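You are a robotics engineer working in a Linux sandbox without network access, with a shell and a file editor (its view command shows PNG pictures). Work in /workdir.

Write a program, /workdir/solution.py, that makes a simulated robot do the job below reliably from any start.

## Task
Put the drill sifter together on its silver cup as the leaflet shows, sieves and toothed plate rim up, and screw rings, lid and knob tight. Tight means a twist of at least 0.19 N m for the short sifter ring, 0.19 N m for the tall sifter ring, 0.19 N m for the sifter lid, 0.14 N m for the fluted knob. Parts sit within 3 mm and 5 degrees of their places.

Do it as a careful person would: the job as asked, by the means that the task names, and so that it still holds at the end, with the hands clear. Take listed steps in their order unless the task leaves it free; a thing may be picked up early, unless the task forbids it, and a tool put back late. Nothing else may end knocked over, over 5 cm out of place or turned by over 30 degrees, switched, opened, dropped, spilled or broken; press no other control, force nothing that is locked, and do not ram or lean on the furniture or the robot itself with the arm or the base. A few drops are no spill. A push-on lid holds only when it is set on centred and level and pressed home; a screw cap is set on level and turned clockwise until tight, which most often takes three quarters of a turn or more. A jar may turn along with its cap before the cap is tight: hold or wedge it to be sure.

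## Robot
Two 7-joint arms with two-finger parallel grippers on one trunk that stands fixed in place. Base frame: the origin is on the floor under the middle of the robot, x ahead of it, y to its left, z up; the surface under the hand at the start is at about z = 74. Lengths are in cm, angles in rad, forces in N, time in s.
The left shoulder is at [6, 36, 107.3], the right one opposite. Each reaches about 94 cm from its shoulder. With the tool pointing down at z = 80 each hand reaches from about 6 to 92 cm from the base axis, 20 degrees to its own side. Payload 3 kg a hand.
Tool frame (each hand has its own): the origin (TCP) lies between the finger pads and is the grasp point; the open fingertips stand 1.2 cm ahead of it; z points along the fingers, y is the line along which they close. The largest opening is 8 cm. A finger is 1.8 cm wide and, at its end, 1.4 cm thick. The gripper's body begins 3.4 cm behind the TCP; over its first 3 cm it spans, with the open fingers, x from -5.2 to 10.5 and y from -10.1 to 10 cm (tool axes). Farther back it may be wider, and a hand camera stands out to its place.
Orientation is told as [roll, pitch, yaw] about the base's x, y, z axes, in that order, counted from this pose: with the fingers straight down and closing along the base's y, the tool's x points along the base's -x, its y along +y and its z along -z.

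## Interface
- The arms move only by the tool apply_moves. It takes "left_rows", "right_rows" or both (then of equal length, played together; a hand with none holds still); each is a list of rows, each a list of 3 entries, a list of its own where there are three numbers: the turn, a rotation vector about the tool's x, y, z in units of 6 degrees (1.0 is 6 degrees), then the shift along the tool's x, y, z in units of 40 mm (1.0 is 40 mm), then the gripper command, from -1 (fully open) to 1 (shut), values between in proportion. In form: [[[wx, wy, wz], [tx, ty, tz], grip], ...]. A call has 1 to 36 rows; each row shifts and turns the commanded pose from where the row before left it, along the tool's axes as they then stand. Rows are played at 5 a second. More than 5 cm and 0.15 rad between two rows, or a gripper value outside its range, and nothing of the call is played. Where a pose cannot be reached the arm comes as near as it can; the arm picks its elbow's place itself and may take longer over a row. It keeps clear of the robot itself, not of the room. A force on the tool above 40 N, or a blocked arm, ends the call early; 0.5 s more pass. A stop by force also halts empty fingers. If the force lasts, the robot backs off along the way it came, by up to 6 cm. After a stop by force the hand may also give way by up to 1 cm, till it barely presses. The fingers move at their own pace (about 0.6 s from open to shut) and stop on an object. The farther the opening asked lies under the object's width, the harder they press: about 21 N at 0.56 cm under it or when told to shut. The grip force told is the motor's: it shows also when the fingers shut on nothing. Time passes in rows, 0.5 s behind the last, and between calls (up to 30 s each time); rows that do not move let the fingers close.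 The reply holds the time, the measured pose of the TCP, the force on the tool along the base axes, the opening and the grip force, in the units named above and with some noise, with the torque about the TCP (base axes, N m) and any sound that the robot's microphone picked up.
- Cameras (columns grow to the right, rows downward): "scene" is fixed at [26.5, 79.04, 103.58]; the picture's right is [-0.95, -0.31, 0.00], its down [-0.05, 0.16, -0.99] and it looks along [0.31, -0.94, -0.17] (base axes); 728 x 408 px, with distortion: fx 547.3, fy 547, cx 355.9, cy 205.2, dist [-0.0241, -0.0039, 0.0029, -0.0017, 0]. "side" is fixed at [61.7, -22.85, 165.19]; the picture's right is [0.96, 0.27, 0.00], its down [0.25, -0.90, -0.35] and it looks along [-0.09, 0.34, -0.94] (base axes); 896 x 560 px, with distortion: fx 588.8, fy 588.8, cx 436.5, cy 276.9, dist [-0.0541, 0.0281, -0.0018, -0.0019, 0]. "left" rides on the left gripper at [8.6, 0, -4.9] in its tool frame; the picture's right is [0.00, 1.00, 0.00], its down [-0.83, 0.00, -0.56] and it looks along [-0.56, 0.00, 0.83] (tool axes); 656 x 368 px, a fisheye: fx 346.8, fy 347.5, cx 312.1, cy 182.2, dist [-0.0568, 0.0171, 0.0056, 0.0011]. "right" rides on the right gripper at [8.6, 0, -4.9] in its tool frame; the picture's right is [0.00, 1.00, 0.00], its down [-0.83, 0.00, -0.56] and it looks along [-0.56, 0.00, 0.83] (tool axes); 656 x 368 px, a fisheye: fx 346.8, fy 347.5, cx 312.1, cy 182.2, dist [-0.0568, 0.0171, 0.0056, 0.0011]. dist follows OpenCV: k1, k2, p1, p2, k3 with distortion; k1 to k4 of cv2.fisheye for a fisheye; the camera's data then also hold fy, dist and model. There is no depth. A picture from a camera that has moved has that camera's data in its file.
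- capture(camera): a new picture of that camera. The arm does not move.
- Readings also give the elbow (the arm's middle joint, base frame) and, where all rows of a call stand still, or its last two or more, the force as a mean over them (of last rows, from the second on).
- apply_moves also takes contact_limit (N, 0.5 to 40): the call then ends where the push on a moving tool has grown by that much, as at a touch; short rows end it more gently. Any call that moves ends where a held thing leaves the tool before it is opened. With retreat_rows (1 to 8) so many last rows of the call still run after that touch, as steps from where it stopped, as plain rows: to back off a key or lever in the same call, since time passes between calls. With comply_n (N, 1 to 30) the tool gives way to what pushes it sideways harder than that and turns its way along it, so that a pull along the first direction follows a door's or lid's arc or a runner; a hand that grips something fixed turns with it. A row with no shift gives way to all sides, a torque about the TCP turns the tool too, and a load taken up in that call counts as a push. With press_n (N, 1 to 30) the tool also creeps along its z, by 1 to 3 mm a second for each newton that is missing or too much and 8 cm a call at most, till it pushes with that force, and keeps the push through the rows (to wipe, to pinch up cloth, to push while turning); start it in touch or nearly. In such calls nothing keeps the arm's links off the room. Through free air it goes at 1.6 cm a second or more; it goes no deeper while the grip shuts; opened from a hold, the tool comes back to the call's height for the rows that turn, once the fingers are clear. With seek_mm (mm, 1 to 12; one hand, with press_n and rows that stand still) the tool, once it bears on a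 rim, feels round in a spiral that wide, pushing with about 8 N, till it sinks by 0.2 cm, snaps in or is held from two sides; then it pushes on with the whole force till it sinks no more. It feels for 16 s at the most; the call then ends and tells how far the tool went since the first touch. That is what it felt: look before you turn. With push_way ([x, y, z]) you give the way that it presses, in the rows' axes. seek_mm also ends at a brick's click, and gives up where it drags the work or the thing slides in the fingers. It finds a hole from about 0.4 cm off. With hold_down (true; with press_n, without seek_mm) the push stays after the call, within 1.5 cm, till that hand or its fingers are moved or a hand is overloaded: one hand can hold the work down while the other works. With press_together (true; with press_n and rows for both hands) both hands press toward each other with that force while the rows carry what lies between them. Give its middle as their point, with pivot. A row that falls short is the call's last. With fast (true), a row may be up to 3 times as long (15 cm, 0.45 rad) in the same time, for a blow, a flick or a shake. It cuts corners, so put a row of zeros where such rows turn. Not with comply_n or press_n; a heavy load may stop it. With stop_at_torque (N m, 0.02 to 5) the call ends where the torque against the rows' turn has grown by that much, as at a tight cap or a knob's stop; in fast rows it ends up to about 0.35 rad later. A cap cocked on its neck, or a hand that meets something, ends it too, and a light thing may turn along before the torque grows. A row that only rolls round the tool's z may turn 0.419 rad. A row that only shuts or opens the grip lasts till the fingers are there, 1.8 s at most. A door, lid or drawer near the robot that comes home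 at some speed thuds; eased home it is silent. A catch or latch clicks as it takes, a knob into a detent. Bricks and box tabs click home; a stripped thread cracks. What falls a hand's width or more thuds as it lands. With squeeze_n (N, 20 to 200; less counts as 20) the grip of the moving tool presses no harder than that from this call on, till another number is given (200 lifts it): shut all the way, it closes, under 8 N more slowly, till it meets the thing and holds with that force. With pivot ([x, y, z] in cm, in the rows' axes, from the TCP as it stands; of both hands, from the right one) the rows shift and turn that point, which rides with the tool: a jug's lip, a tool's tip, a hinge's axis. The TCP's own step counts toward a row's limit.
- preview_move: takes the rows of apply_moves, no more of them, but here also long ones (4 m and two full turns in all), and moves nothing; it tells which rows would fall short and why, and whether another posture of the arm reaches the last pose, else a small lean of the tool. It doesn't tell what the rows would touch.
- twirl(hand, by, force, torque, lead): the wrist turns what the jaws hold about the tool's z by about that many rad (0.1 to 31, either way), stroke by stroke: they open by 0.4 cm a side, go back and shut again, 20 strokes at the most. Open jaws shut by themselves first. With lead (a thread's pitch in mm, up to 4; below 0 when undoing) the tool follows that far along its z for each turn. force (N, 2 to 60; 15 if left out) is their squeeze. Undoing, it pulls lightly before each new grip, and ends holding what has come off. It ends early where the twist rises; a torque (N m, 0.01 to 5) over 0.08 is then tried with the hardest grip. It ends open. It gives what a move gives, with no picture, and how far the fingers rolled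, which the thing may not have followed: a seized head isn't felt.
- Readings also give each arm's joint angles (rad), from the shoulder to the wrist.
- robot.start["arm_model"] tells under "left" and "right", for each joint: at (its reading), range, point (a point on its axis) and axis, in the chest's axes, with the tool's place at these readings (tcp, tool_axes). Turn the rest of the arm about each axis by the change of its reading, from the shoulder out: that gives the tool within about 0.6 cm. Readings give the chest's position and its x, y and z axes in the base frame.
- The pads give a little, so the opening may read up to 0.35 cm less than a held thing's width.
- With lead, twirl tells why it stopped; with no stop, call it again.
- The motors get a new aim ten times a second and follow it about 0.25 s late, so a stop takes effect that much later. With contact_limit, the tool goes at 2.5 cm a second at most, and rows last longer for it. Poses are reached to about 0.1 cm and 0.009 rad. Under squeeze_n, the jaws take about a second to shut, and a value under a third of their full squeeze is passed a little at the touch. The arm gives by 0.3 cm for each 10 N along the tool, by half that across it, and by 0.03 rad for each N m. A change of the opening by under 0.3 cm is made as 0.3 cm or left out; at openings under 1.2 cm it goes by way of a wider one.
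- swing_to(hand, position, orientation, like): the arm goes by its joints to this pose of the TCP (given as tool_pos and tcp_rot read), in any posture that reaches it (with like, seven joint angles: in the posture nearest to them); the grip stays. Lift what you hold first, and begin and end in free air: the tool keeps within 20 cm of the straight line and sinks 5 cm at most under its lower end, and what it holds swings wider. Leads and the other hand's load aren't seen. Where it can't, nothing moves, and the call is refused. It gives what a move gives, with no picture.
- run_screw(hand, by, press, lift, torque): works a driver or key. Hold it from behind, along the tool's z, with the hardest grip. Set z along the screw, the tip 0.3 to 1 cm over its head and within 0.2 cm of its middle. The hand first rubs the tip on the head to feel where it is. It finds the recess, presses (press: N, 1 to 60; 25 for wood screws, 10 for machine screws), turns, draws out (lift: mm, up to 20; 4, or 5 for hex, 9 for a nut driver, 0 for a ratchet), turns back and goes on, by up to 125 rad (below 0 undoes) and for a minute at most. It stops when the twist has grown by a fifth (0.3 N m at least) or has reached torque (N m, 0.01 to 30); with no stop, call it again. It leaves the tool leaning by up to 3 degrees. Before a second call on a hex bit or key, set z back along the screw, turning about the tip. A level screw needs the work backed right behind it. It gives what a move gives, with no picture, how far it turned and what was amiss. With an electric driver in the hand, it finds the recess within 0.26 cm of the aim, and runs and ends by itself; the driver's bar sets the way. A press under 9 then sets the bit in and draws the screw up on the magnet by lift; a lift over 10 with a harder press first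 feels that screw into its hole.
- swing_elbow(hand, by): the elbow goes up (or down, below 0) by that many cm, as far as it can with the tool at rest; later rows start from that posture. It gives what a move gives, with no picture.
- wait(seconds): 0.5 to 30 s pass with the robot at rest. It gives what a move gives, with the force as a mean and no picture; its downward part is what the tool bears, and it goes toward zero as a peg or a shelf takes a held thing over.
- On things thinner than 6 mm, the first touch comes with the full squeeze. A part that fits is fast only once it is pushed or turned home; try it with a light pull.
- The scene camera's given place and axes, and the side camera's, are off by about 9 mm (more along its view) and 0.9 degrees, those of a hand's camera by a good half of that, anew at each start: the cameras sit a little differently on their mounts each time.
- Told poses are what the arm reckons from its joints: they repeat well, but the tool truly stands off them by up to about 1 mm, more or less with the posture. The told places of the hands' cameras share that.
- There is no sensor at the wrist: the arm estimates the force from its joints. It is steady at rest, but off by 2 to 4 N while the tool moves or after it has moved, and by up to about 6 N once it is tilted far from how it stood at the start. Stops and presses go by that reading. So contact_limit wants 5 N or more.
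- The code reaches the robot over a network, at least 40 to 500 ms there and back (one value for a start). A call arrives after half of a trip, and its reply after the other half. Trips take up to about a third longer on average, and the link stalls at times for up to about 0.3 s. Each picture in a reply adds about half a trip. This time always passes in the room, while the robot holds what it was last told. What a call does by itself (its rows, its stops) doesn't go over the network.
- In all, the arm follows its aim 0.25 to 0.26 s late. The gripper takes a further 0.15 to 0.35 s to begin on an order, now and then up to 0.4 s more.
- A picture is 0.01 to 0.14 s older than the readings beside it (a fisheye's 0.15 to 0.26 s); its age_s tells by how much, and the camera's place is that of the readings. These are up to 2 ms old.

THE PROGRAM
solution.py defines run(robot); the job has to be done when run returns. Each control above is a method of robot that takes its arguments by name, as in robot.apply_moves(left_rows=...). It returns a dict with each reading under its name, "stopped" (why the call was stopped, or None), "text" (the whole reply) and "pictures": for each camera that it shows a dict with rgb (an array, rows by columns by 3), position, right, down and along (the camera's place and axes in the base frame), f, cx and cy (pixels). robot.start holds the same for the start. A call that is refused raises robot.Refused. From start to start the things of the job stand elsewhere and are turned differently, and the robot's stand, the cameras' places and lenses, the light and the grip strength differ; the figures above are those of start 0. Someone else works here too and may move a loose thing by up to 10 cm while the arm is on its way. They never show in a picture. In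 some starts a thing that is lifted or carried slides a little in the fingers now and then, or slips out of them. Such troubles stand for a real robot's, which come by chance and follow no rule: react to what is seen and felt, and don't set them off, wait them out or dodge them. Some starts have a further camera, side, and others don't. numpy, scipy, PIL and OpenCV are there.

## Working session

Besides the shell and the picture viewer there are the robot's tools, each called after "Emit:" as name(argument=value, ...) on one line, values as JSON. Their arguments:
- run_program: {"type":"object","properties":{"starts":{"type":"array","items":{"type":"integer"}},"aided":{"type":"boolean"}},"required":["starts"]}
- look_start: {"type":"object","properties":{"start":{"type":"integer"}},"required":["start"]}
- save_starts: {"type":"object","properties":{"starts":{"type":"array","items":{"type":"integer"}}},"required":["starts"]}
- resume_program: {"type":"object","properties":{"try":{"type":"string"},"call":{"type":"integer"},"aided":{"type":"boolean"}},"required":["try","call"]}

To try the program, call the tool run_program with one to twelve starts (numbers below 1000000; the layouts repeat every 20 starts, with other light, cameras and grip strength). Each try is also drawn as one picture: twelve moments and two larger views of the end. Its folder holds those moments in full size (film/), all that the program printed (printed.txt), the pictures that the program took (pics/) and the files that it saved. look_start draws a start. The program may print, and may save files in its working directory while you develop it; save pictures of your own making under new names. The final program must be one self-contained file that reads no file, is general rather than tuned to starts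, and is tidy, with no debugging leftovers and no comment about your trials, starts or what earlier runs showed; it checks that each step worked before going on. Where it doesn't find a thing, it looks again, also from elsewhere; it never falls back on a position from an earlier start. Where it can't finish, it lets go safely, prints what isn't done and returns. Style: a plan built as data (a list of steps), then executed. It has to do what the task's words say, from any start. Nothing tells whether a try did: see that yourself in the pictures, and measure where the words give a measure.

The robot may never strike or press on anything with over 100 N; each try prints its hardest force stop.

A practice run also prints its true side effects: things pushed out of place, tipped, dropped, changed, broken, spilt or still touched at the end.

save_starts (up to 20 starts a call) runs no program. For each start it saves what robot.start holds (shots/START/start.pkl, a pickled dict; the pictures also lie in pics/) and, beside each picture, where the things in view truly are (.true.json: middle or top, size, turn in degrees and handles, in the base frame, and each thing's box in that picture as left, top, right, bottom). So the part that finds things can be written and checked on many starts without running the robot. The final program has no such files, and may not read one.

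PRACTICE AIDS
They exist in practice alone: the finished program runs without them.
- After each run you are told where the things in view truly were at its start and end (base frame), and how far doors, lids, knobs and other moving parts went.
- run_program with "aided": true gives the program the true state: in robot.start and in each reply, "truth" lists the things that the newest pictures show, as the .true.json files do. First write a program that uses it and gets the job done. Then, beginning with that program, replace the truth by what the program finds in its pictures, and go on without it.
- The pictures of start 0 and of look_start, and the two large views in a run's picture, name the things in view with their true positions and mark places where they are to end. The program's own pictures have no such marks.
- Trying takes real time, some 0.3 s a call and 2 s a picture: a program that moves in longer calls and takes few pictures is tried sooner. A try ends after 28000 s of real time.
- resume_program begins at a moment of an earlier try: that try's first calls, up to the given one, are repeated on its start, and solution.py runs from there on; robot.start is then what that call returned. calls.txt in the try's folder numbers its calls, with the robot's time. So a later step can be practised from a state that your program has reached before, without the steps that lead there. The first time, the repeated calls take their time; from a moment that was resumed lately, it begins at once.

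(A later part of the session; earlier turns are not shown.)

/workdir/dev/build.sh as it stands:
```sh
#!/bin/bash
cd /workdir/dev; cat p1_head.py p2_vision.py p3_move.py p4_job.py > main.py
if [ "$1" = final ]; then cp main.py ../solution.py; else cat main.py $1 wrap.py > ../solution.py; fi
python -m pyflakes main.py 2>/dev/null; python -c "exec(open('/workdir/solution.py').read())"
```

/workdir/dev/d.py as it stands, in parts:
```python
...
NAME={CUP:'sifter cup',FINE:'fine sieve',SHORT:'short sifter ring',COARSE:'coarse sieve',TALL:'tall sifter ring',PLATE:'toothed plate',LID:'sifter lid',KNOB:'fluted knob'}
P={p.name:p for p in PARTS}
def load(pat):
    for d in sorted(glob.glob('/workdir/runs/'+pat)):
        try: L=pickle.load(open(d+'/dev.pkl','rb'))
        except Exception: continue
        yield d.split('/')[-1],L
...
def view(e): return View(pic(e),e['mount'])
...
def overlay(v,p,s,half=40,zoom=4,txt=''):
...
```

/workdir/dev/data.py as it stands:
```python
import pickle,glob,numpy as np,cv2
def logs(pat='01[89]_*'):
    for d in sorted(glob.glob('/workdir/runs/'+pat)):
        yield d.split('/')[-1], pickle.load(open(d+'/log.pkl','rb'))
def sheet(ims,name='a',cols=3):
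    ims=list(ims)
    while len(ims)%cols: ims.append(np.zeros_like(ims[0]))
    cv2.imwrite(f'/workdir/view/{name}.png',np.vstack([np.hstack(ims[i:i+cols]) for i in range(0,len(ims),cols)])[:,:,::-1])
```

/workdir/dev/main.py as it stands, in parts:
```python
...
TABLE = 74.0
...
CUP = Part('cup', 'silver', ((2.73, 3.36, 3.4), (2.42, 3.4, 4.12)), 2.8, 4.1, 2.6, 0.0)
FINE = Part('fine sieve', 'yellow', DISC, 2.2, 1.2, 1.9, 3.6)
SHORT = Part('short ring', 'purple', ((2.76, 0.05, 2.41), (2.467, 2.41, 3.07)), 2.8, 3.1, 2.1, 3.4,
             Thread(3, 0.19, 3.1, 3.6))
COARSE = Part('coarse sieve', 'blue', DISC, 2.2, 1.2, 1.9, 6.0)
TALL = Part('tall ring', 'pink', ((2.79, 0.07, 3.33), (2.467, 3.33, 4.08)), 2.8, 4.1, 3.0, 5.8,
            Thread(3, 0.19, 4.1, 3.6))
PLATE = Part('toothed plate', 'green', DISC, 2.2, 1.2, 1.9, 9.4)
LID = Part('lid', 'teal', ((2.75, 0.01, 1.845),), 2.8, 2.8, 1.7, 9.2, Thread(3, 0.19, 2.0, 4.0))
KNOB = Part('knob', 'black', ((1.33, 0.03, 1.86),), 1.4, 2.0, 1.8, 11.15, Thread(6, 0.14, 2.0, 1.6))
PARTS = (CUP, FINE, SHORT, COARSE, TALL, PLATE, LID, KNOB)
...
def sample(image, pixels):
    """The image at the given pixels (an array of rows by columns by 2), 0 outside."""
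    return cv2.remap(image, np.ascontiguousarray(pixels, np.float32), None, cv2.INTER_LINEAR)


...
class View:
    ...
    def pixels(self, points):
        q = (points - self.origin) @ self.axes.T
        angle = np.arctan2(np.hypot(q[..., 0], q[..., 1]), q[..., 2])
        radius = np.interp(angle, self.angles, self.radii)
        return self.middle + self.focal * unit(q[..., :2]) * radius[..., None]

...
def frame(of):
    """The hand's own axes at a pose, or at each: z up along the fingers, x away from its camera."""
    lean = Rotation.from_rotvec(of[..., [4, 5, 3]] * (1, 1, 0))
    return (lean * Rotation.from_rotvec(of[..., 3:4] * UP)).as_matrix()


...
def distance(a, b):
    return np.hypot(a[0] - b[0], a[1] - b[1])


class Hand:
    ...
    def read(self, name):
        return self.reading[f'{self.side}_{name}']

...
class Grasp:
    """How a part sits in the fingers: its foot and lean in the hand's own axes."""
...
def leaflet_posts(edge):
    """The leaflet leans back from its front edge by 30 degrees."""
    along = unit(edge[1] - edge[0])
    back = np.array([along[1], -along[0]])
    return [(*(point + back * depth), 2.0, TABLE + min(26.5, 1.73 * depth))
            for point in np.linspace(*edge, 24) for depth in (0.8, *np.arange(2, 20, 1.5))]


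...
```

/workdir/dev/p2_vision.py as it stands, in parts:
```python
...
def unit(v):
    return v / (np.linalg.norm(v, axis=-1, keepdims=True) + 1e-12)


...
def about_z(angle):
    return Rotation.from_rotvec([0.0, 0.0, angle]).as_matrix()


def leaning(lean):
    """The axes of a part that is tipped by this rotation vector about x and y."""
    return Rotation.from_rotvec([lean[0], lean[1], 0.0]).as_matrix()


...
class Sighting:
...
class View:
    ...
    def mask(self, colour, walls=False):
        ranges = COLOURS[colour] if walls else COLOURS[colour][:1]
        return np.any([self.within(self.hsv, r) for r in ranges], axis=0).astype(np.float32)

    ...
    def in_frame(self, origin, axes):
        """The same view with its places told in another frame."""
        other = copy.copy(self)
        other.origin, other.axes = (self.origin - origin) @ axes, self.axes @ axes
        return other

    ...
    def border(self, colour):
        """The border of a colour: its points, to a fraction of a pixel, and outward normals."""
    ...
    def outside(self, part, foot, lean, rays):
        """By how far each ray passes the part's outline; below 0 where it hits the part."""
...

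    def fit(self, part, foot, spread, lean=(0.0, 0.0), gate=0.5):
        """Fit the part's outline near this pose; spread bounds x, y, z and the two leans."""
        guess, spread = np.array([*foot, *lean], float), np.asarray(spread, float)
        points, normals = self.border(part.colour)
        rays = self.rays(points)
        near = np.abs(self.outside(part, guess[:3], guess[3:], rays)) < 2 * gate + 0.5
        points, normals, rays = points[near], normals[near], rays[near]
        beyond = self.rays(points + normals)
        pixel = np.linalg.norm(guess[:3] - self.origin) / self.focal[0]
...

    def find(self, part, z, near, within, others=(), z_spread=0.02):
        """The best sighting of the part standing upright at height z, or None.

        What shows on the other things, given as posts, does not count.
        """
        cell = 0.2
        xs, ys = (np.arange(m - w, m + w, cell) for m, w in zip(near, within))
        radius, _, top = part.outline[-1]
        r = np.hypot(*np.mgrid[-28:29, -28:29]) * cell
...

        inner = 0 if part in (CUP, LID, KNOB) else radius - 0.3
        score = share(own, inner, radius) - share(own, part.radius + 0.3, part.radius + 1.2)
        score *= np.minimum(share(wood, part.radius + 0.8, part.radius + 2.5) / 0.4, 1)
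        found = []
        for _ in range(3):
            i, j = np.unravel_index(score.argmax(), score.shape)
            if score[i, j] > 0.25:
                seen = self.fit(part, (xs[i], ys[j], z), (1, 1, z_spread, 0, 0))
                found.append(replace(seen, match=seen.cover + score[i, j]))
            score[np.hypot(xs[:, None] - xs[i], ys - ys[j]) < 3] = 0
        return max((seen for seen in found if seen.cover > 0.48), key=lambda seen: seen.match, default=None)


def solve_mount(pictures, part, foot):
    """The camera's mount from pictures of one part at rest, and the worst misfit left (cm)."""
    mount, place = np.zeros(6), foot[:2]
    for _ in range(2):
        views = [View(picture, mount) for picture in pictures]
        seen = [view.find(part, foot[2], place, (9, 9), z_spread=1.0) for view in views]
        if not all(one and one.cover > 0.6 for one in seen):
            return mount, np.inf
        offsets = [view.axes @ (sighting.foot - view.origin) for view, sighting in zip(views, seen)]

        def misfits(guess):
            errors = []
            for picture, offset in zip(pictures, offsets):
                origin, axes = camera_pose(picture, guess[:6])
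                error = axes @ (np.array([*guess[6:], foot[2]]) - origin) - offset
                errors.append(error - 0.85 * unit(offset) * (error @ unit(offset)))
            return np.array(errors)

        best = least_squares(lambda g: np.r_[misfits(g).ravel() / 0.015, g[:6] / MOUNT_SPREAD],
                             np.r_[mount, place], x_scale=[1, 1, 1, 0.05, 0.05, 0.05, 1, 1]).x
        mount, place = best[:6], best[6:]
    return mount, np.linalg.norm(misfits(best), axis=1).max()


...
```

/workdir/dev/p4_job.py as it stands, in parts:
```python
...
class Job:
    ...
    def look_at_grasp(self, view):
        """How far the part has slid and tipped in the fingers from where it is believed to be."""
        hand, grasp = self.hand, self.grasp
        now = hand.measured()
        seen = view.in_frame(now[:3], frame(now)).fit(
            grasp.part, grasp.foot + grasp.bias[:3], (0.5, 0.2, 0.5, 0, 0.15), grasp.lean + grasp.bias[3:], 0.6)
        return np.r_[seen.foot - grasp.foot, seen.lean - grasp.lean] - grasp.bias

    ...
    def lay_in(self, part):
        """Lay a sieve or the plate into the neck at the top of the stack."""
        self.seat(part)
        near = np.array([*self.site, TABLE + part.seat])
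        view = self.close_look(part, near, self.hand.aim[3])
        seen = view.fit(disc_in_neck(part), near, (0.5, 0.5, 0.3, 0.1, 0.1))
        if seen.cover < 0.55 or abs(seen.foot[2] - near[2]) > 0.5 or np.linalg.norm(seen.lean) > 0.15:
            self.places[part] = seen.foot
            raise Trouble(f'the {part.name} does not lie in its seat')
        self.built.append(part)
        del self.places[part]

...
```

```bash
cd /workdir/dev; for d in ../runs/029_*; do echo == $d; grep "^shot\|^touch\|TROUBLE\|rror\|^took\|^appr\|!" $d/dev.txt | sed "s/'size.*'tilt'/tilt/; s/'foot.*//" | cut -c1-130; done
cat > u13.py <<'E'
from d import *
def shots(pat):
    for name,L in load(pat):
        group=[]
        for i,e in enumerate(L):
            if e['kind']=='pic' and e['at'][-2:]==['shoot','pictures_round']: group.append(e)
            elif group and 'pictures_round' not in e['at']: yield name,group; group=[]
        if group: yield name,group
def which(g):
    t=np.mean([e['tool'][:2] for e in g[:2]],0); return min(PARTS,key=lambda p:distance(t,g[-1]['T'][NAME[p]]['centre']))
def crop(v,c,half=75):
    u=v.pixels(np.array(c,float)); gx,gy=np.meshgrid(np.arange(-half,half)+u[0],np.arange(-half,half)+u[1]); return np.clip(sample(v.rgb,np.dstack([gx,gy]))*330,0,255).astype(np.uint8)
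if __name__=='__main__':
    ims=[]
    for name,g in shots('02[89]_*'):
        p=which(g); t=g[-1]['T'][NAME[p]]
        if p in(TALL,SHORT): continue
        for e in (g[0],g[1],g[-1]): ims.append(crop(view(e),t['centre']))
    sheet(ims,'a',9)
E
python u13.py
```

```text
== ../runs/029_start0
approach None [-0.15, 0.01, -0.02, -0.0, -0.0, 0.0]
took 5.59 [2.6, 1.8, -1.5] None
shot 5 {'name': 'sifter lid', 'centre': [48.0, -13.9, 75.4], tilt: 180, 
approach None [-0.05, -0.07, -0.08, 0.0, 0.0, -0.0]
took 4.33 [1.4, 2.6, -3.7] None
shot 5 {'name': 'coarse sieve', 'centre': [48.0, 5.9, 74.6], tilt: 180, 
approach None [-0.12, 0.03, -0.13, -0.01, 0.0, -0.0]
took 2.74 [2.0, 2.6, -0.7] None
shot 5 {'name': 'fluted knob', 'centre': [61.8, -8.0, 75.0], tilt: 180, 
touch True [61.89, -7.97, 77.92, 2.04, -0.71, -0.35] knob[62.2, -8.5] z75.2 t117 y-3
shot 5 {'name': 'fluted knob', 'centre': [63.4, -6.7, 75.4], tilt: 90, 
approach None [0.04, -0.05, 0.15, -0.0, 0.0, -0.0]
took 5.59 [0.6, 1.7, -4.1] None
shot 5 {'name': 'tall sifter ring', 'centre': [52.0, -4.1, 76.0], tilt: 180, 
touch True [51.98, -4.07, 77.61, 2.18, -0.78, -0.54] tall r[52.4, -4.7] z72.8 t108 y45
shot 5 {'name': 'tall sifter ring', 'centre': [52.5, -3.2, 76.8], tilt: 90, 
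== ../runs/029_start11
approach None [-0.05, -0.08, -0.04, 0.0, 0.0, -0.0]
took 2.7 [0.8, 3.9, 1.0] None
shot 5 {'name': 'fluted knob', 'centre': [50.0, 3.9, 75.0], tilt: 180, 
touch True [49.84, 3.76, 76.51, -2.21, 0.64, -0.47] knob[50.3, 4.5] z73.6 t117 y152
shot 5 {'name': 'fluted knob', 'centre': [49.3, 3.3, 75.4], tilt: 90, 
approach None [0.08, -0.02, 0.04, -0.0, 0.01, -0.01]
took 4.25 [-3.2, -1.0, -1.9] None
shot 5 {'name': 'toothed plate', 'centre': [50.0, -13.9, 74.6], tilt: 180, 
approach None [-0.01, -0.0, -0.01, -0.0, 0.0, 0.0]
took 5.51 [0.8, 1.7, 1.4] None
shot 5 {'name': 'sifter lid', 'centre': [54.1, -6.2, 75.4], tilt: 180, 
approach None [0.03, 0.02, 0.01, -0.0, -0.0, -0.0]
took 5.58 [-2.2, 0.5, -0.4] None
shot 5 {'name': 'short sifter ring', 'centre': [60.0, 1.8, 75.6], tilt: 179, 
touch True [60.06, 1.79, 78.76, 2.19, -0.77, -0.55] short [60.3, 1.4] z74.1 t109 y20
shot 5 {'name': 'short sifter ring', 'centre': [61.4, -2.6, 75.5], tilt: 180, 
== ../runs/029_start12
approach None [0.01, -0.06, 0.02, 0.01, -0.0, -0.0]
took 5.5 [0.4, -1.6, 2.4] None
shot 5 {'name': 'sifter lid', 'centre': [54.1, -15.8, 75.4], tilt: 180, 
approach None [-0.07, 0.08, -0.09, 0.01, 0.0, 0.01]
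took 4.28 [-1.1, -3.8, -0.5] None
shot 5 {'name': 'coarse sieve', 'centre': [56.2, 14.1, 74.6], tilt: 180, 
approach None [-0.04, -0.01, -0.02, 0.0, -0.0, 0.0]
took 2.73 [-0.7, -3.1, -0.6] None
shot 5 {'name': 'fluted knob', 'centre': [58.0, 2.1, 75.0], tilt: 180, 
touch True [57.97, 2.09, 77.7, 2.21, -0.64, -0.47] knob[58.3, 1.6] z75.0 t117 y-130
shot 5 {'name': 'fluted knob', 'centre': [56.3, 1.6, 75.4], tilt: 90, 
approach None [0.0, -0.12, -0.03, -0.0, 0.0, 0.0]
took 5.51 [-1.2, -3.2, 0.4] None
shot 5 {'name': 'tall sifter ring', 'centre': [62.1, -9.9, 76.0], tilt: 180, 
touch True [62.09, -9.92, 79.63, 2.01, -0.85, -0.4] tall r[62.4, -10.6] z75.3 t109 y-158
shot 5 {'name': 'tall sifter ring', 'centre': [61.9, -9.6, 76.8], tilt: 90, 
== ../runs/029_start13
approach None [0.0, 0.04, -0.03, 0.0, 0.0, -0.0]
took 5.5 [1.0, 2.0, 4.9] None
shot 5 {'name': 'sifter lid', 'centre': [52.1, -0.1, 75.4], tilt: 180, 
approach None [0.09, 0.03, 0.09, 0.01, -0.0, 0.01]
took 4.3 [0.8, -0.8, 0.3] None
shot 5 {'name': 'coarse sieve', 'centre': [44.1, -8.1, 74.6], tilt: 180, 
approach None [-0.04, -0.02, -0.03, -0.0, -0.0, 0.0]
took 2.67 [-1.2, 2.2, 9.7] None
shot 5 {'name': 'fluted knob', 'centre': [50.0, 12.0, 75.0], tilt: 180, 
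touch True [49.95, 11.95, 76.39, -2.07, 0.7, -0.38] knob[50.2, 12.4] z73.6 t119 y90
shot 5 {'name': 'fluted knob', 'centre': [51.2, 10.7, 75.4], tilt: 90, 
approach None [0.03, 0.02, 0.01, -0.0, -0.0, -0.01]
took 5.5 [0.6, 0.0, 1.2] None
shot 5 {'name': 'tall sifter ring', 'centre': [58.0, -8.0, 76.1], tilt: 180, 
touch True [58.01, -8.03, 77.68, 2.06, -0.84, -0.45] tall r[58.4, -8.7] z72.7 t108 y-140
shot 5 {'name': 'tall sifter ring', 'centre': [57.8, -7.7, 76.8], tilt: 90, 
== ../runs/029_start9
approach None [0.03, 0.05, -0.07, -0.0, 0.0, -0.01]
took 5.53 [4.8, -2.6, -1.1] None
shot 5 {'name': 'sifter lid', 'centre': [54.1, -16.0, 75.4], tilt: 180, 
approach None [-0.12, 0.04, 0.01, -0.0, 0.0, -0.01]
took 4.3 [4.6, -2.8, -2.1] None
shot 5 {'name': 'coarse sieve', 'centre': [62.1, 2.1, 74.6], tilt: 180, 
approach None [-0.09, -0.02, -0.11, -0.0, -0.0, -0.0]
took 2.73 [5.4, -1.6, 1.5] None
shot 5 {'name': 'fluted knob', 'centre': [54.0, 4.1, 75.0], tilt: 180, 
touch True [53.97, 4.24, 76.47, 2.26, -0.62, -0.51] knob[54.6, 3.5] z73.4 t115 y-116
shot 5 {'name': 'fluted knob', 'centre': [53.2, 3.9, 75.4], tilt: 90, 
approach None [0.05, -0.04, 0.08, -0.01, 0.0, -0.01]
took 5.55 [4.1, -3.9, -2.0] None
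shot 5 {'name': 'tall sifter ring', 'centre': [54.0, 16.0, 76.1], tilt: 180, 
touch True [53.94, 15.9, 77.59, 2.39, -0.65, -0.69] tall r[54.5, 15.3] z72.7 t108 y-155
shot 5 {'name': 'tall sifter ring', 'centre': [52.0, 14.2, 76.8], tilt: 90, 
```

View /workdir/view/a.png

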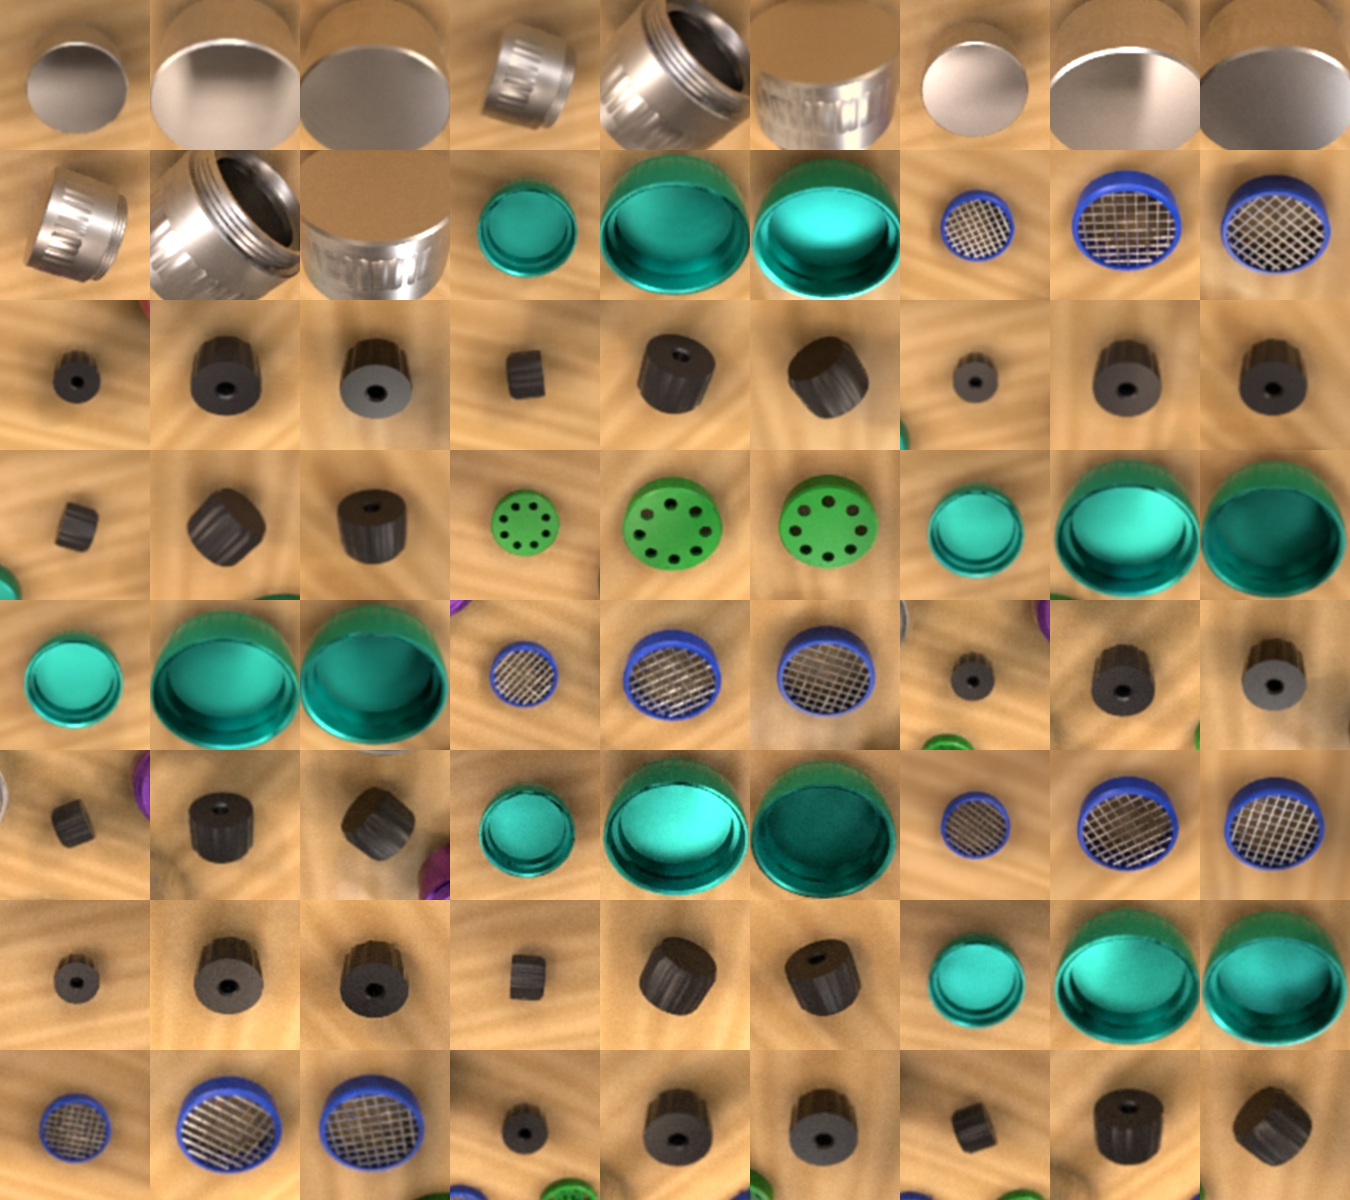

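```bash
cd /workdir/dev; python - <<'E'
s=open('p2_vision.py').read()
a=s.index('    def fit(self, part'); b=s.index('    def find(self')
s=s[:a]+'''    def edge_near(self, part, foot, lean, within):
        """The border points near the part's outline, their rays, and the rays one pixel farther out."""
        points, normals = self.border(part.colour)
        near = np.abs(self.outside(part, foot, lean, self.rays(points))) < within
        return points[near], self.rays(points[near]), self.rays(points[near] + normals[near])

    def cover(self, points, middle):
        """The share of the round about a place in which the picture has enough of these points."""
        if not len(points):
            return 0.0
        spokes = points - self.pixels(middle)
        sectors = np.bincount((np.arctan2(*spokes.T) % (2 * np.pi) / (2 * np.pi) * 24).astype(int))
        enough = 0.4 * np.linalg.norm(spokes, axis=1).mean() * 2 * np.pi / 24
        return np.minimum(sectors / enough, 1).sum() / 24

'''+s[b:]
s=s.replace("seen = self.fit(part, (xs[i], ys[j], z), (1, 1, z_spread, 0, 0))","seen = fit([self], part, (xs[i], ys[j], z), (1, 1, z_spread, 0, 0))")
s=s.replace('''def solve_mount(''','''def fit(views, part, foot, spread, lean=(0.0, 0.0), gate=0.5):
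    """Fit the part's outline near this pose; spread bounds x, y, z and the two leans."""
    guess, spread = np.array([*foot, *lean], float), np.asarray(spread, float)
    points, rays, beyond = zip(*(view.edge_near(part, guess[:3], guess[3:], 2 * gate + 0.5) for view in views))
    pixel = np.mean([np.linalg.norm(guess[:3] - view.origin) / view.focal[0] for view in views])

    def gaps(change, bundles):
        pose = guess + change * spread
        return [view.outside(part, pose[:3], pose[3:], bundle) for view, bundle in zip(views, bundles)]

    change = np.zeros(5)
    for width in (gate, gate * 0.6, gate * 0.35, gate * 0.2, 0, 0):
        width = max(width, 1.5 * pixel)
        used = [(np.abs(gap) < width) & (farther - gap > 0.5 * pixel)
                for gap, farther in zip(gaps(change, rays), gaps(change, beyond))]
        chosen = [bundle[which] for bundle, which in zip(rays, used)]
        if sum(map(len, chosen)) < 12:
            return Sighting(guess[:3], guess[3:], 0.0)
        change = least_squares(
            lambda c: np.r_[np.arcsinh(2 * np.concatenate(gaps(c, chosen)) / width) * width / pixel / 4, c],
            change, method='lm', max_nfev=40).x
    pose = guess + change * spread
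    middle = pose[:3] + leaning(pose[3:])[:, 2] * (part.outline[0][1] + part.outline[-1][2]) / 2
    covers = [view.cover(some[which], middle) for view, some, which in zip(views, points, used)]
    return Sighting(pose[:3], pose[3:], np.mean(covers))


@dataclass
class Lie:
    """How a part lies: its middle, and the direction from its foot to its top."""
    middle: np.ndarray
    axis: np.ndarray
    cover: float = 1.0


def find_blob(views, part, near, posts):
    """The place in the air near this one, outside the posts, where the views show most of the part's colour."""
    xy = np.mgrid[-14:14:0.5, -14:14:0.5].reshape(2, -1).T + near[:2]
    zs = TABLE + np.arange(0.5, 14, 0.5)
    cells = np.dstack(np.broadcast_arrays(xy[:, :1], xy[:, 1:], zs))
    score = np.zeros(cells.shape[:2])
    for view in views:
        size = part.radius / np.linalg.norm(near - view.origin) * view.focal[0]
        seen = view.mask(part.colour)
        score += sample(cv2.blur(seen, (int(2 * size),) * 2) - cv2.blur(seen, (int(4 * size),) * 2),
                        view.pixels(cells))
    for x, y, radius, top in posts:
        score[np.ix_(np.hypot(*(xy - (x, y)).T) < radius, zs < top)] = 0
    return cells[np.unravel_index(score.argmax(), score.shape)]


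def shows_top(views, part, lie):
    """Whether the axis does point to the top, by the look of the end faces (for a plain cylinder)."""
    x, y = np.mgrid[-1.8:1.8:0.06, -1.8:1.8:0.06]
    _, low, high = part.outline[0]
    votes = []
    for view in views:
        toward = unit(view.origin - lie.middle)
        slant = toward @ lie.axis
        if 0.3 < abs(slant) < 0.96:
            normal = np.sign(slant) * lie.axis
            face = lie.middle + lie.axis * ((high if slant > 0 else low) - part.height / 2)
            away = unit(normal * abs(slant) - toward)
            pixels = view.pixels(face + x[..., None] * away + y[..., None] * np.cross(normal, away))
            if part in (FINE, COARSE):      # from the top, the far wall shows inside the rim
                mark = sample(view.mask(part.colour), pixels)[(np.hypot(x, y) < 1.8) & (x > 1.3)].mean()
            else:                           # teeth, stud and hole roughen the middle
                light = sample(view.hsv[..., 2], pixels)
                rough = np.abs(cv2.GaussianBlur(light, (0, 0), 1.5) - cv2.GaussianBlur(light, (0, 0), 5))
                mark = rough[np.hypot(x, y) < 0.6].mean() / (light[np.hypot(x, y) < 1].mean() + 0.02)
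            votes.append((np.sign(slant), mark))
    return votes


def find_lie(views, part, middle):
    """How a part lies about this place, whichever way up."""
    part = replace(part, outline=((2.76, 0.0, 3.4), CUP.outline[1])) if part == CUP else part
    centre = (part.outline[0][1] + part.outline[-1][2]) / 2
    inverted = replace(part, outline=tuple((r, part.height - b, part.height - a) for r, a, b in part.outline[::-1]))
    leans = [tilt * about_z(turn)[:2, 0] for tilt, count in ((0, 1), (0.75, 6), (np.pi / 2, 12))
             for turn in np.arange(count) * 2 * np.pi / count][:13]
    spread = (1, 1, 1, 0.4, 0.4)
    rough = max((fit(views, part, middle - leaning(lean)[:, 2] * centre, spread, lean, 0.9) for lean in leans),
                key=lambda seen: seen.cover)
    middle = rough.foot + leaning(rough.lean)[:, 2] * centre
    lies = []
    for shape, sign in ((part, 1), (inverted, -1)):
        centre = (shape.outline[0][1] + shape.outline[-1][2]) / 2
        seen = fit(views, shape, middle - leaning(rough.lean)[:, 2] * centre, spread, rough.lean)
        axis = leaning(seen.lean)[:, 2]
        lies.append(Lie(seen.foot + axis * part.height / 2, sign * axis, seen.cover))
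    return lies


def solve_mount(''')
open('p2_vision.py','w').write(s)
s=open('p4_job.py').read()
s=s.replace('''view.in_frame(now[:3], frame(now)).fit(
            grasp.part,''','''fit([view.in_frame(now[:3], frame(now))],
                   grasp.part,''').replace("view.fit(disc_in_neck","fit([view], disc_in_neck")
open('p4_job.py','w').write(s)
E
./build.sh; nproc; cat > u14.py <<'E'
from u13 import *
from multiprocessing import Pool
cv2.setNumThreads(1)
def cases():
    for name,g in shots('02[89]_*'): yield name,which(g),g
    for name,L in load('025_start*'):
        g=[e for e in L if e['kind']=='pic' and e['at'][-1]=='calibrate'][:5]
        if len(g)<5: continue
        for p in PARTS:
            c=np.array(g[-1]['T'][NAME[p]]['centre'])
            if distance(c,g[0]['tool'])<(9 if p not in(CUP,) else 12) : yield name,p,g
def work(a):
    name,p,g=a; t=g[-1]['T'][NAME[p]]; c=np.array(t['centre']); t0=time.time()
    vs=[view(e) for e in g]; posts=[(*g[-1]['T'][NAME[q]]['centre'][:2],q.radius,74+q.height) for q in PARTS if q!=p]
    lf=g[-1]['T']['leaflet']['centre']; posts+=leaflet_posts(np.array([[lf[0]-9.65,lf[1]-21],[lf[0]-9.65,lf[1]+21]]))
    m=find_blob(vs,p,np.array([*g[0]['tool'][:2],75.]),posts); lies=find_lie(vs,p,m); l=max(lies,key=lambda l:l.cover)
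    v=shows_top(vs,p,lies[0]) if len(p.outline)==1 else []
    return f"{p.name[:6]:6} {name[2:3]}_{name[9:]:3} T{t['tilt']:3} off{distance(c,g[0]['tool']):.0f} blob{np.linalg.norm(m-c):.1f} e{np.linalg.norm(l.middle-c):.2f} "+' '.join(f"t{np.degrees(np.arccos(q.axis[2])):.0f}/{q.cover:.2f}" for q in lies)+' '+' '.join(f"{s*k:+.3f}" for s,k in v)
if __name__=='__main__':
    t0=time.time(); C=list(cases())
    with Pool(8) as pool: print(*sorted(pool.map(work,C),key=lambda s:(s[:6],s[13:17])),sep='\n')
    print((time.time()-t0)/len(C))
E
OMP_NUM_THREADS=1 OPENBLAS_NUM_THREADS=1 python u14.py
```

```text
2
coarse 9_0   T180 off0 blob0.1 e0.11 t1/0.97 t179/0.97 +0.000 +0.191 +0.004 +0.143 +0.000
coarse 9_12  T180 off0 blob0.1 e0.15 t2/0.94 t178/0.94 +0.003 +0.321 +0.000 +0.054 +0.000
coarse 9_13  T180 off0 blob0.1 e0.08 t178/0.99 t2/0.99 -0.062 -0.140 -0.067 -0.078 -0.122
coarse 9_9   T180 off0 blob0.1 e0.16 t1/0.98 t179/0.98 +0.002 +0.139 +0.000 +0.134 +0.034
cup    5_2   T  0 off9 blob2.7 e1.11 t55/0.24 t125/0.18 
cup    5_6   T  0 off11 blob17.3 e17.41 t33/0.28 t144/0.32 
cup    5_8   T  0 off12 blob21.1 e21.82 t25/0.24 t149/0.29 
cup    8_11  T 90 off0 blob12.6 e11.75 t48/0.34 t132/0.32 
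cup    8_2   T 90 off0 blob1.2 e0.82 t58/0.21 t123/0.18 
cup    8_11  T179 off0 blob1.4 e0.14 t3/0.40 t179/0.48 
cup    8_2   T180 off0 blob0.9 e0.13 t4/0.35 t180/0.50 
fine s 5_13  T  0 off9 blob0.3 e0.91 t4/0.48 t176/0.48 +1.000 +1.000 +1.000 +0.997 +0.419
knob   5_13  T  0 off9 blob1.8 e0.75 t82/0.36 t98/0.36 -0.077 -0.014 -0.124
knob   9_0   T 90 off0 blob0.1 e0.16 t90/0.85 t90/0.85 -0.137 -0.093 +0.016
knob   9_11  T 90 off0 blob0.6 e0.14 t91/0.84 t89/0.84 +0.009 -0.102 -0.109
knob   9_12  T 90 off0 blob0.6 e0.19 t91/0.82 t89/0.82 -0.131 -0.122 +0.015
knob   9_13  T 90 off0 blob0.6 e0.14 t88/0.82 t92/0.82 -0.021 +0.124 +0.136
knob   9_9   T 90 off0 blob0.6 e0.16 t88/0.78 t92/0.78 -0.148 -0.108 +0.017
knob   9_0   T180 off0 blob0.5 e0.09 t1/0.88 t180/0.88 +0.179 +0.181 +0.188 +0.160 +0.206
knob   9_11  T180 off0 blob1.0 e0.20 t3/0.80 t177/0.80 +0.154 +0.176 +0.163 +0.155 +0.162
knob   9_12  T180 off0 blob1.0 e0.28 t1/0.87 t179/0.87 +0.157 +0.175 +0.185 +0.159 +0.194
knob   9_13  T180 off0 blob1.0 e0.15 t3/0.80 t177/0.80 +0.174 +0.192 +0.166 +0.174 +0.170
knob   9_9   T180 off0 blob0.5 e0.11 t2/0.87 t178/0.87 +0.159 +0.166 +0.164 +0.141 +0.166
lid    5_11  T  0 off1 blob1.0 e2.16 t7/0.67 t173/0.69 +0.077 +0.151 +0.201 +0.095
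lid    9_0   T180 off0 blob0.6 e0.14 t1/0.96 t179/0.96 +0.007 +0.025 +0.020 +0.026 +0.060
lid    9_11  T180 off0 blob0.6 e0.11 t2/0.96 t178/0.97 +0.007 +0.044 +0.030 +0.025 +0.014
lid    9_12  T180 off0 blob0.6 e0.15 t0/0.97 t180/0.98 +0.002 +0.029 +0.018 +0.023 +0.028
lid    9_13  T180 off0 blob0.6 e0.09 t1/0.91 t179/0.92 +0.006 +0.049 +0.027 +0.034 +0.017
lid    9_9   T180 off0 blob0.6 e0.07 t2/0.96 t178/0.96 +0.007 +0.034 +0.036 +0.040 +0.031
short  9_11  T179 off0 blob0.9 e0.11 t5/0.85 t179/0.97 
short  9_11  T180 off0 blob1.0 e0.14 t9/0.80 t179/0.96 
tall r 5_19  T  0 off9 blob5.6 e0.83 t98/0.23 t88/0.20 
tall r 9_0   T 90 off0 blob0.2 e0.12 t90/0.99 t90/0.52 
tall r 9_12  T 90 off0 blob0.2 e0.12 t90/0.99 t91/0.51 
tall r 9_13  T 90 off0 blob0.2 e0.15 t91/0.80 t89/0.58 
tall r 9_9   T 90 off0 blob0.2 e0.10 t90/0.98 t88/0.63 
tall r 9_0   T180 off0 blob0.5 e0.16 t2/0.67 t179/0.99 
tall r 9_12  T180 off0 blob1.0 e0.20 t1/0.78 t178/0.95 
tall r 9_13  T180 off0 blob0.9 e0.14 t1/0.73 t178/0.91 
tall r 9_9   T180 off0 blob0.9 e0.06 t0/0.69 t180/1.00 
toothe 5_10  T  0 off0 blob0.3 e0.54 t7/0.63 t173/0.63 +0.071 +0.135 +0.098 +0.086 +0.109
toothe 5_12  T  0 off1 blob0.7 e0.74 t3/0.63 t177/0.63 +0.053 +0.078 +0.072 +0.056 +0.088
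toothe 5_13  T  0 off1 blob0.4 e0.88 t8/0.47 t172/0.47 +0.090 +0.120 +0.096 +0.116 +0.097
toothe 5_15  T  0 off0 blob0.4 e0.54 t0/0.66 t180/0.66 +0.053 +0.086 +0.086 +0.064 +0.103
toothe 5_17  T  0 off0 blob0.4 e0.60 t27/0.38 t153/0.38 +0.061 +0.058 +0.073 +0.078
toothe 5_18  T  0 off1 blob0.1 e0.84 t127/0.48 t53/0.48 -0.076 -0.070 -0.071 -0.092 -0.073
toothe 5_19  T  0 off1 blob0.5 e0.12 t6/0.61 t174/0.61 +0.049 +0.066 +0.097 +0.051 +0.142
toothe 5_2   T  0 off0 blob0.9 e1.09 t1/0.62 t179/0.62 +0.085 +0.098 +0.114 +0.151 +0.099
toothe 5_6   T  0 off0 blob0.5 e1.31 t1/0.65 t179/0.65 +0.050 +0.078 +0.056 +0.048 +0.095
toothe 5_8   T  0 off8 blob0.6 e0.93 t1/0.42 t179/0.42 +0.007 +0.095 +0.040 +0.131
toothe 5_9   T  0 off1 blob0.1 e0.51 t9/0.45 t171/0.45 +0.072 +0.099 +0.086 +0.139 +0.067
toothe 9_11  T180 off0 blob0.1 e0.17 t1/1.00 t179/1.00 +0.005 +0.004 +0.007 +0.006 +0.006
1.9554851834590619
```

```bash
cd /workdir/dev; python - <<'E'
s=open('p2_vision.py').read()
a=s.index('def shows_top('); b=s.index('def solve_mount(')
s=s[:a]+'''def is_top_face(view, part, face, normal):
    """Whether this end of a sieve, the plate, the lid or the knob is its top."""
    x, y = np.mgrid[-1.8:1.8:0.06, -1.8:1.8:0.06]
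    radius, across = np.hypot(x, y), unit(np.cross(normal, face - view.origin))
    pixels = view.pixels(face + x[..., None] * np.cross(across, normal) + y[..., None] * across)
    own, light = sample(view.mask(part.colour), pixels), sample(view.hsv[..., 2], pixels)
    rough = np.abs(cv2.GaussianBlur(light, (0, 0), 1.5) - cv2.GaussianBlur(light, (0, 0), 5))
    rough = rough[radius < 0.6].mean() / (light[radius < 1].mean() + 0.02)
    if part == PLATE:
        return rough > 0.025                                # its teeth
    if part == KNOB:
        return rough < 0.06                                 # no hole
    if part == LID:
        return own[radius < 0.6].mean() < 0.95              # its bare stud
    return own[(radius < 1.8) & (x > 1.3)].mean() > 0.6     # a sieve's far wall, inside the rim


def find_lie(views, part, middle):
    """How a part lies about this place, whichever way up, or None."""
    def fitted(shape, centre, lean, gate):
        half = (shape.outline[0][1] + shape.outline[-1][2]) / 2
        seen = fit(views, shape, centre - leaning(lean)[:, 2] * half, (1, 1, 1, 0.4, 0.4), lean, gate)
        return seen, seen.foot + leaning(seen.lean)[:, 2] * half

    leans = [(0, 0)] + [tilt * about_z(i * step)[:2, 0] for tilt, step in ((0.75, 1.05), (1.57, 0.52))
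                        for i in range(6)]
    rough, centre = max((fitted(part, middle, lean, 0.9) for lean in leans), key=lambda found: found[0].cover)
    inverted = replace(part, outline=tuple((r, part.height - b, part.height - a) for r, a, b in part.outline[::-1]))
    fits = [fitted(shape, centre, rough.lean, 0.5)[0] for shape in (part, inverted)]
    if max(seen.cover for seen in fits) < 0.5:
        return None
    axis, votes = leaning(fits[0].lean)[:, 2], fits[0].cover - fits[1].cover
    for view in views if len(part.outline) == 1 else ():
        slant = unit(view.origin - centre) @ axis
        if 0.3 < abs(slant) < 0.96:
            face = fits[0].foot + axis * part.outline[0][2 if slant > 0 else 1]
            votes += slant if is_top_face(view, part, face, np.sign(slant) * axis) else -slant
    seen = fits[int(votes < 0)]
    axis = leaning(seen.lean)[:, 2]
    return Lie(seen.foot + axis * part.height / 2, axis if votes >= 0 else -axis)


'''+s[b:]
s=s.replace('''    axis: np.ndarray
    cover: float = 1.0
''','''    axis: np.ndarray
''')
open('p2_vision.py','w').write(s)
s=open('u14.py').read()
s=s.replace("        for p in PARTS:\n","        m=[e['mount'] for e in L if e['kind']=='pic' and e['side']==g[0]['side'] and e['mount'].any()][0]; g=[dict(e,mount=m) for e in g]\n        for p in PARTS[1:]:\n")
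s=s.replace("    for name,g in shots('02[89]_*'): yield","    for name,g in shots('029_*'): yield").replace("load('025_start*')","load('02[39]_start*')").replace("e['at'][-1]=='calibrate'","'calibrate' in e['at']").replace("<(9 if p not in(CUP,) else 12)","<11")
a=s.index("lies=find_lie"); b=s.index("if __name__")
s=s[:a]+'''l=find_lie(vs,p,m)
    o=f"{p.name[:6]:6} {name[2:3]}_{name[9:]:3} T{t['tilt']:3} off{distance(c,g[0]['tool']):.0f} blob{np.linalg.norm(m-c):.1f} "
    if not l: return o+'NONE'
    tl=np.degrees(np.arccos(l.axis[2])); e=np.linalg.norm(l.middle-c)
    return o+f"e{e:.2f} t{tl:.0f}"+(f" az{np.degrees(np.arctan2(*l.axis[1::-1])):.0f}" if 45<tl<135 else '')+(' BAD' if e>.35 or abs(tl-t['tilt'])>6 else '')
'''+s[b:].replace("Pool(8)","Pool(2)").replace("print(*sorted(pool.map(work,C),key=lambda s:(s[:6],s[13:17])),sep='\\n')","R=sorted(pool.map(work,C),key=lambda s:(s[:6],s[13:17]))\n    print(*[r for r in R if 'BAD' in r or 'NONE' in r or 'az' in r],sep='\\n'); import collections; print(collections.Counter(r[:6]+r[13:17] for r in R if 'BAD' not in r and 'NONE' not in r))")
open('u14.py','w').write(s)
E
./build.sh; OMP_NUM_THREADS=1 OPENBLAS_NUM_THREADS=1 python u14.py
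cat > u15.py <<'E'
from d import *
for name,L in load('029_*'):
    for e in L:
        if e['kind']=='move' and e['at'][-1]=='lower' and abs(e['r'][e['side']+'_tcp_rot'][0])+abs(e['r'][e['side']+'_tcp_rot'][1])>.6:
            s=e['side']; r=e['r']; print(name[9:],s,r[s+'_tool_pos'],r[s+'_wrist_force'],r[s+'_elbow'],r['stopped'][:60])
E
python u15.py
```

```text
knob   3_24  T  0 off9 blob1.0 e0.16 t179 BAD
knob   9_0   T 90 off0 blob0.1 e0.06 t90 az-69
knob   9_11  T 90 off0 blob0.6 e0.10 t91 az53
knob   9_12  T 90 off0 blob0.6 e0.19 t91 az-48
knob   9_13  T 90 off0 blob0.6 e0.14 t92 az71
knob   9_9   T 90 off0 blob0.6 e0.16 t88 az-51
tall r 9_0   T 90 off0 blob0.2 e0.12 t90 az-56
tall r 9_12  T 90 off0 blob0.2 e0.12 t90 az-65
tall r 9_13  T 90 off0 blob0.2 e0.15 t91 az-62
tall r 9_9   T 90 off0 blob0.2 e0.10 t90 az-44
Counter({'tootheT  0': 11, 'knob  T 90': 5, 'knob  T180': 5, 'lid   T180': 5, 'coarseT180': 4, 'tall rT 90': 4, 'tall rT180': 4, 'coarseT  0': 2, 'fine sT  0': 1, 'knob  T  0': 1, 'lid   T  0': 1, 'short T179': 1, 'short T180': 1, 'tootheT180': 1})
1.650941732081961
0 right [61.89, -7.97, 77.92] [0.7, -0.1, 2.8] [29.59, -20.12, 123.3] stopped in row 17 (right hand): the force on the tool change
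0 right [51.98, -4.07, 77.61] [-0.6, 0.9, 2.2] [26.9, -18.2, 125.1] stopped in row 18 (right hand): the force on the tool change
11 left [49.84, 3.76, 76.51] [-1.3, 0.6, -1.2] [11.41, 7.67, 122.79] stopped in row 26 (left hand): the force on the tool changed
11 right [60.06, 1.79, 78.76] [2.3, -2.3, 0.3] [28.19, -15.5, 119.69] stopped in row 11 (right hand): the force on the tool change
12 right [57.97, 2.09, 77.7] [-1.5, 0.5, 1.3] [28.7, -17.41, 121.61] stopped in row 17 (right hand): the force on the tool change
12 right [62.09, -9.92, 79.63] [-3.3, 0.6, 2.6] [30.69, -21.51, 123.11] stopped in row 10 (right hand): the force on the tool change
13 left [49.95, 11.95, 76.39] [-0.6, 0.3, 3.6] [6.78, 5.41, 118.59] stopped in row 27 (left hand): the force on the tool changed
13 right [58.01, -8.03, 77.68] [-0.7, -1.3, -1.8] [32.0, -23.3, 122.39] stopped in row 19 (right hand): the force on the tool change
9 right [53.97, 4.24, 76.47] [-1.3, -1.3, 0.0] [28.51, -17.09, 121.59] stopped in row 26 (right hand): the force on the tool change
9 right [53.94, 15.9, 77.59] [2.0, -1.9, -1.5] [25.3, -10.49, 113.92] stopped in row 20 (right hand): the force on the tool change
```

```bash
cd /workdir/dev; cat > u16.py <<'E'
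from d import *
import collections
tot=collections.Counter(); noise=collections.defaultdict(list)
for name,L in load('02[2345]_*'):
    first=None
    for e in L:
        if e['kind']!='pic' or not e['grasp']: continue
        p=P[e['grasp'][0]]; t=e['T'][NAME[p]]; now=e['tool']; q=np.r_[(np.array(t['centre'])-now[:3])@frame(now),t['tilt']]
        if e['at'][-1]=='close_fingers': first=q; continue
        if e['at'][-1]!='look_at_stack' or first is None: continue
        g=Grasp(p,*e['grasp'][1:]); s=fit([view(e).in_frame(now[:3],frame(now))],p,g.foot+g.bias[:3],(.5,.2,.5,0,.15),g.lean+g.bias[3:],.6)
        m=np.r_[s.foot-g.foot,s.lean-g.lean]-g.bias; d=q-first; tot[p.name]+=1
        if np.abs(d[:3]).max()>.17 or d[3]>2: print(name[:3],name[9:],p.name,'true',d.round(2),'seen',m[[0,1,2,4]].round(2))
        else: noise[p.name].append(m[[0,2,4]]-[d[0],d[2],0])
print(tot)
for k,a in noise.items(): print(k,np.mean(a,0).round(2),np.std(a,0).round(2),np.abs(a).max(0).round(2))
E
python u16.py
```

```text
023 24 coarse sieve true [-0.03 -0.01  0.05  8.  ] seen [ 0.14 -0.03  0.04 -0.16]
025 13 fine sieve true [ 0.01 -0.03 -0.2   0.  ] seen [ 0.08  0.   -0.24 -0.02]
025 13 lid true [ 0.03  0.04 -0.42  1.  ] seen [ 0.02  0.04 -0.4  -0.01]
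Counter({'fine sieve': 27, 'short ring': 22, 'coarse sieve': 16, 'tall ring': 11, 'toothed plate': 10, 'lid': 10, 'knob': 10})
fine sieve [ 0.05 -0.03 -0.02] [0.05 0.05 0.01] [0.14 0.12 0.04]
short ring [ 0.02  0.03 -0.01] [0.07 0.05 0.02] [0.14 0.14 0.06]
coarse sieve [ 0.03 -0.02 -0.01] [0.08 0.04 0.01] [0.15 0.1  0.04]
tall ring [-0.    0.06 -0.  ] [0.04 0.04 0.01] [0.09 0.13 0.01]
toothed plate [ 0.08 -0.03 -0.01] [0.08 0.06 0.01] [0.2  0.14 0.02]
lid [ 0.02 -0.01 -0.  ] [0.07 0.05 0.02] [0.16 0.09 0.04]
knob [-0.34  0.23  0.02] [0.81 0.58 0.05] [2.77 1.95 0.14]
```

```bash
cd /workdir/dev; cat > u17.py <<'E'
from d import *
ims=[]
for name,L in load('02[35]_*'):
    ys=[]
    for e in L:
        if e['kind']=='pic' and e['grasp'] and e['at'][-1]=='look_at_stack' and e['grasp'][0]!='cup': ys.append((e['side'][0],e['grasp'][0][:2],round(float(e['grasp'][1][1]),2)))
        if e['kind']=='pic' and e['grasp'] and e['grasp'][0]=='knob' and e['at'][-1] in('close_fingers','look_at_stack') and len(ims)<8:
            now=e['tool']; v=view(e).in_frame(now[:3],frame(now)); g=Grasp(KNOB,*e['grasp'][1:])
            s=fit([v],KNOB,g.foot,(.5,.2,.5,0,.15),g.lean,.6); ims.append(overlay(v,KNOB,s,90,1,str(np.round(s.foot-g.foot,2))))
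    if len(ys)>5: print(name,*[f'{a}{b}{c:+.2f}' for a,b,c in ys])
sheet(ims,'a',4)
E
python u17.py
```

```text
023_start0 rfi+0.14 rsh+0.15 rco+0.15 rta+0.13 rto+0.13 rli+0.15 rkn+0.06
023_start34 lfi+0.03 lsh+0.02 lco-0.01 lta+0.03 lto-0.00 rli+0.04 lkn+0.04
023_start5 lfi-0.12 lsh-0.10 lco-0.12 lta-0.08 lto-0.09 rli+0.19 rkn+0.16
023_start7 lfi-0.07 lsh-0.13 lco-0.05 lta-0.15 lto-0.10 rli+0.05 rkn-0.21
025_start11 rfi-0.08 rsh-0.11 lco-0.02 lta-0.08 lto-0.07 rli-0.00 rkn-0.09
025_start12 rfi-0.16 rsh-0.10 lco-0.11 lta-0.05 lto-0.10 rli-0.12 lkn-0.06
025_start13 lfi+0.08 lsh+0.04 lco+0.10 lta+0.07 lto+0.09 lli+0.07 rkn-0.05
025_start19 lfi+0.10 lsh+0.12 lco+0.14 lta+0.09 lto+0.10 lli+0.17 lkn+0.14
025_start2 lfi-0.09 lsh-0.12 lco-0.11 lta-0.12 lto-0.09 lli-0.15 lkn-0.13
025_start9 lfi+0.05 rsh-0.02 lco+0.07 lta+0.07 lto+0.04 lli+0.03 lkn+0.07
```

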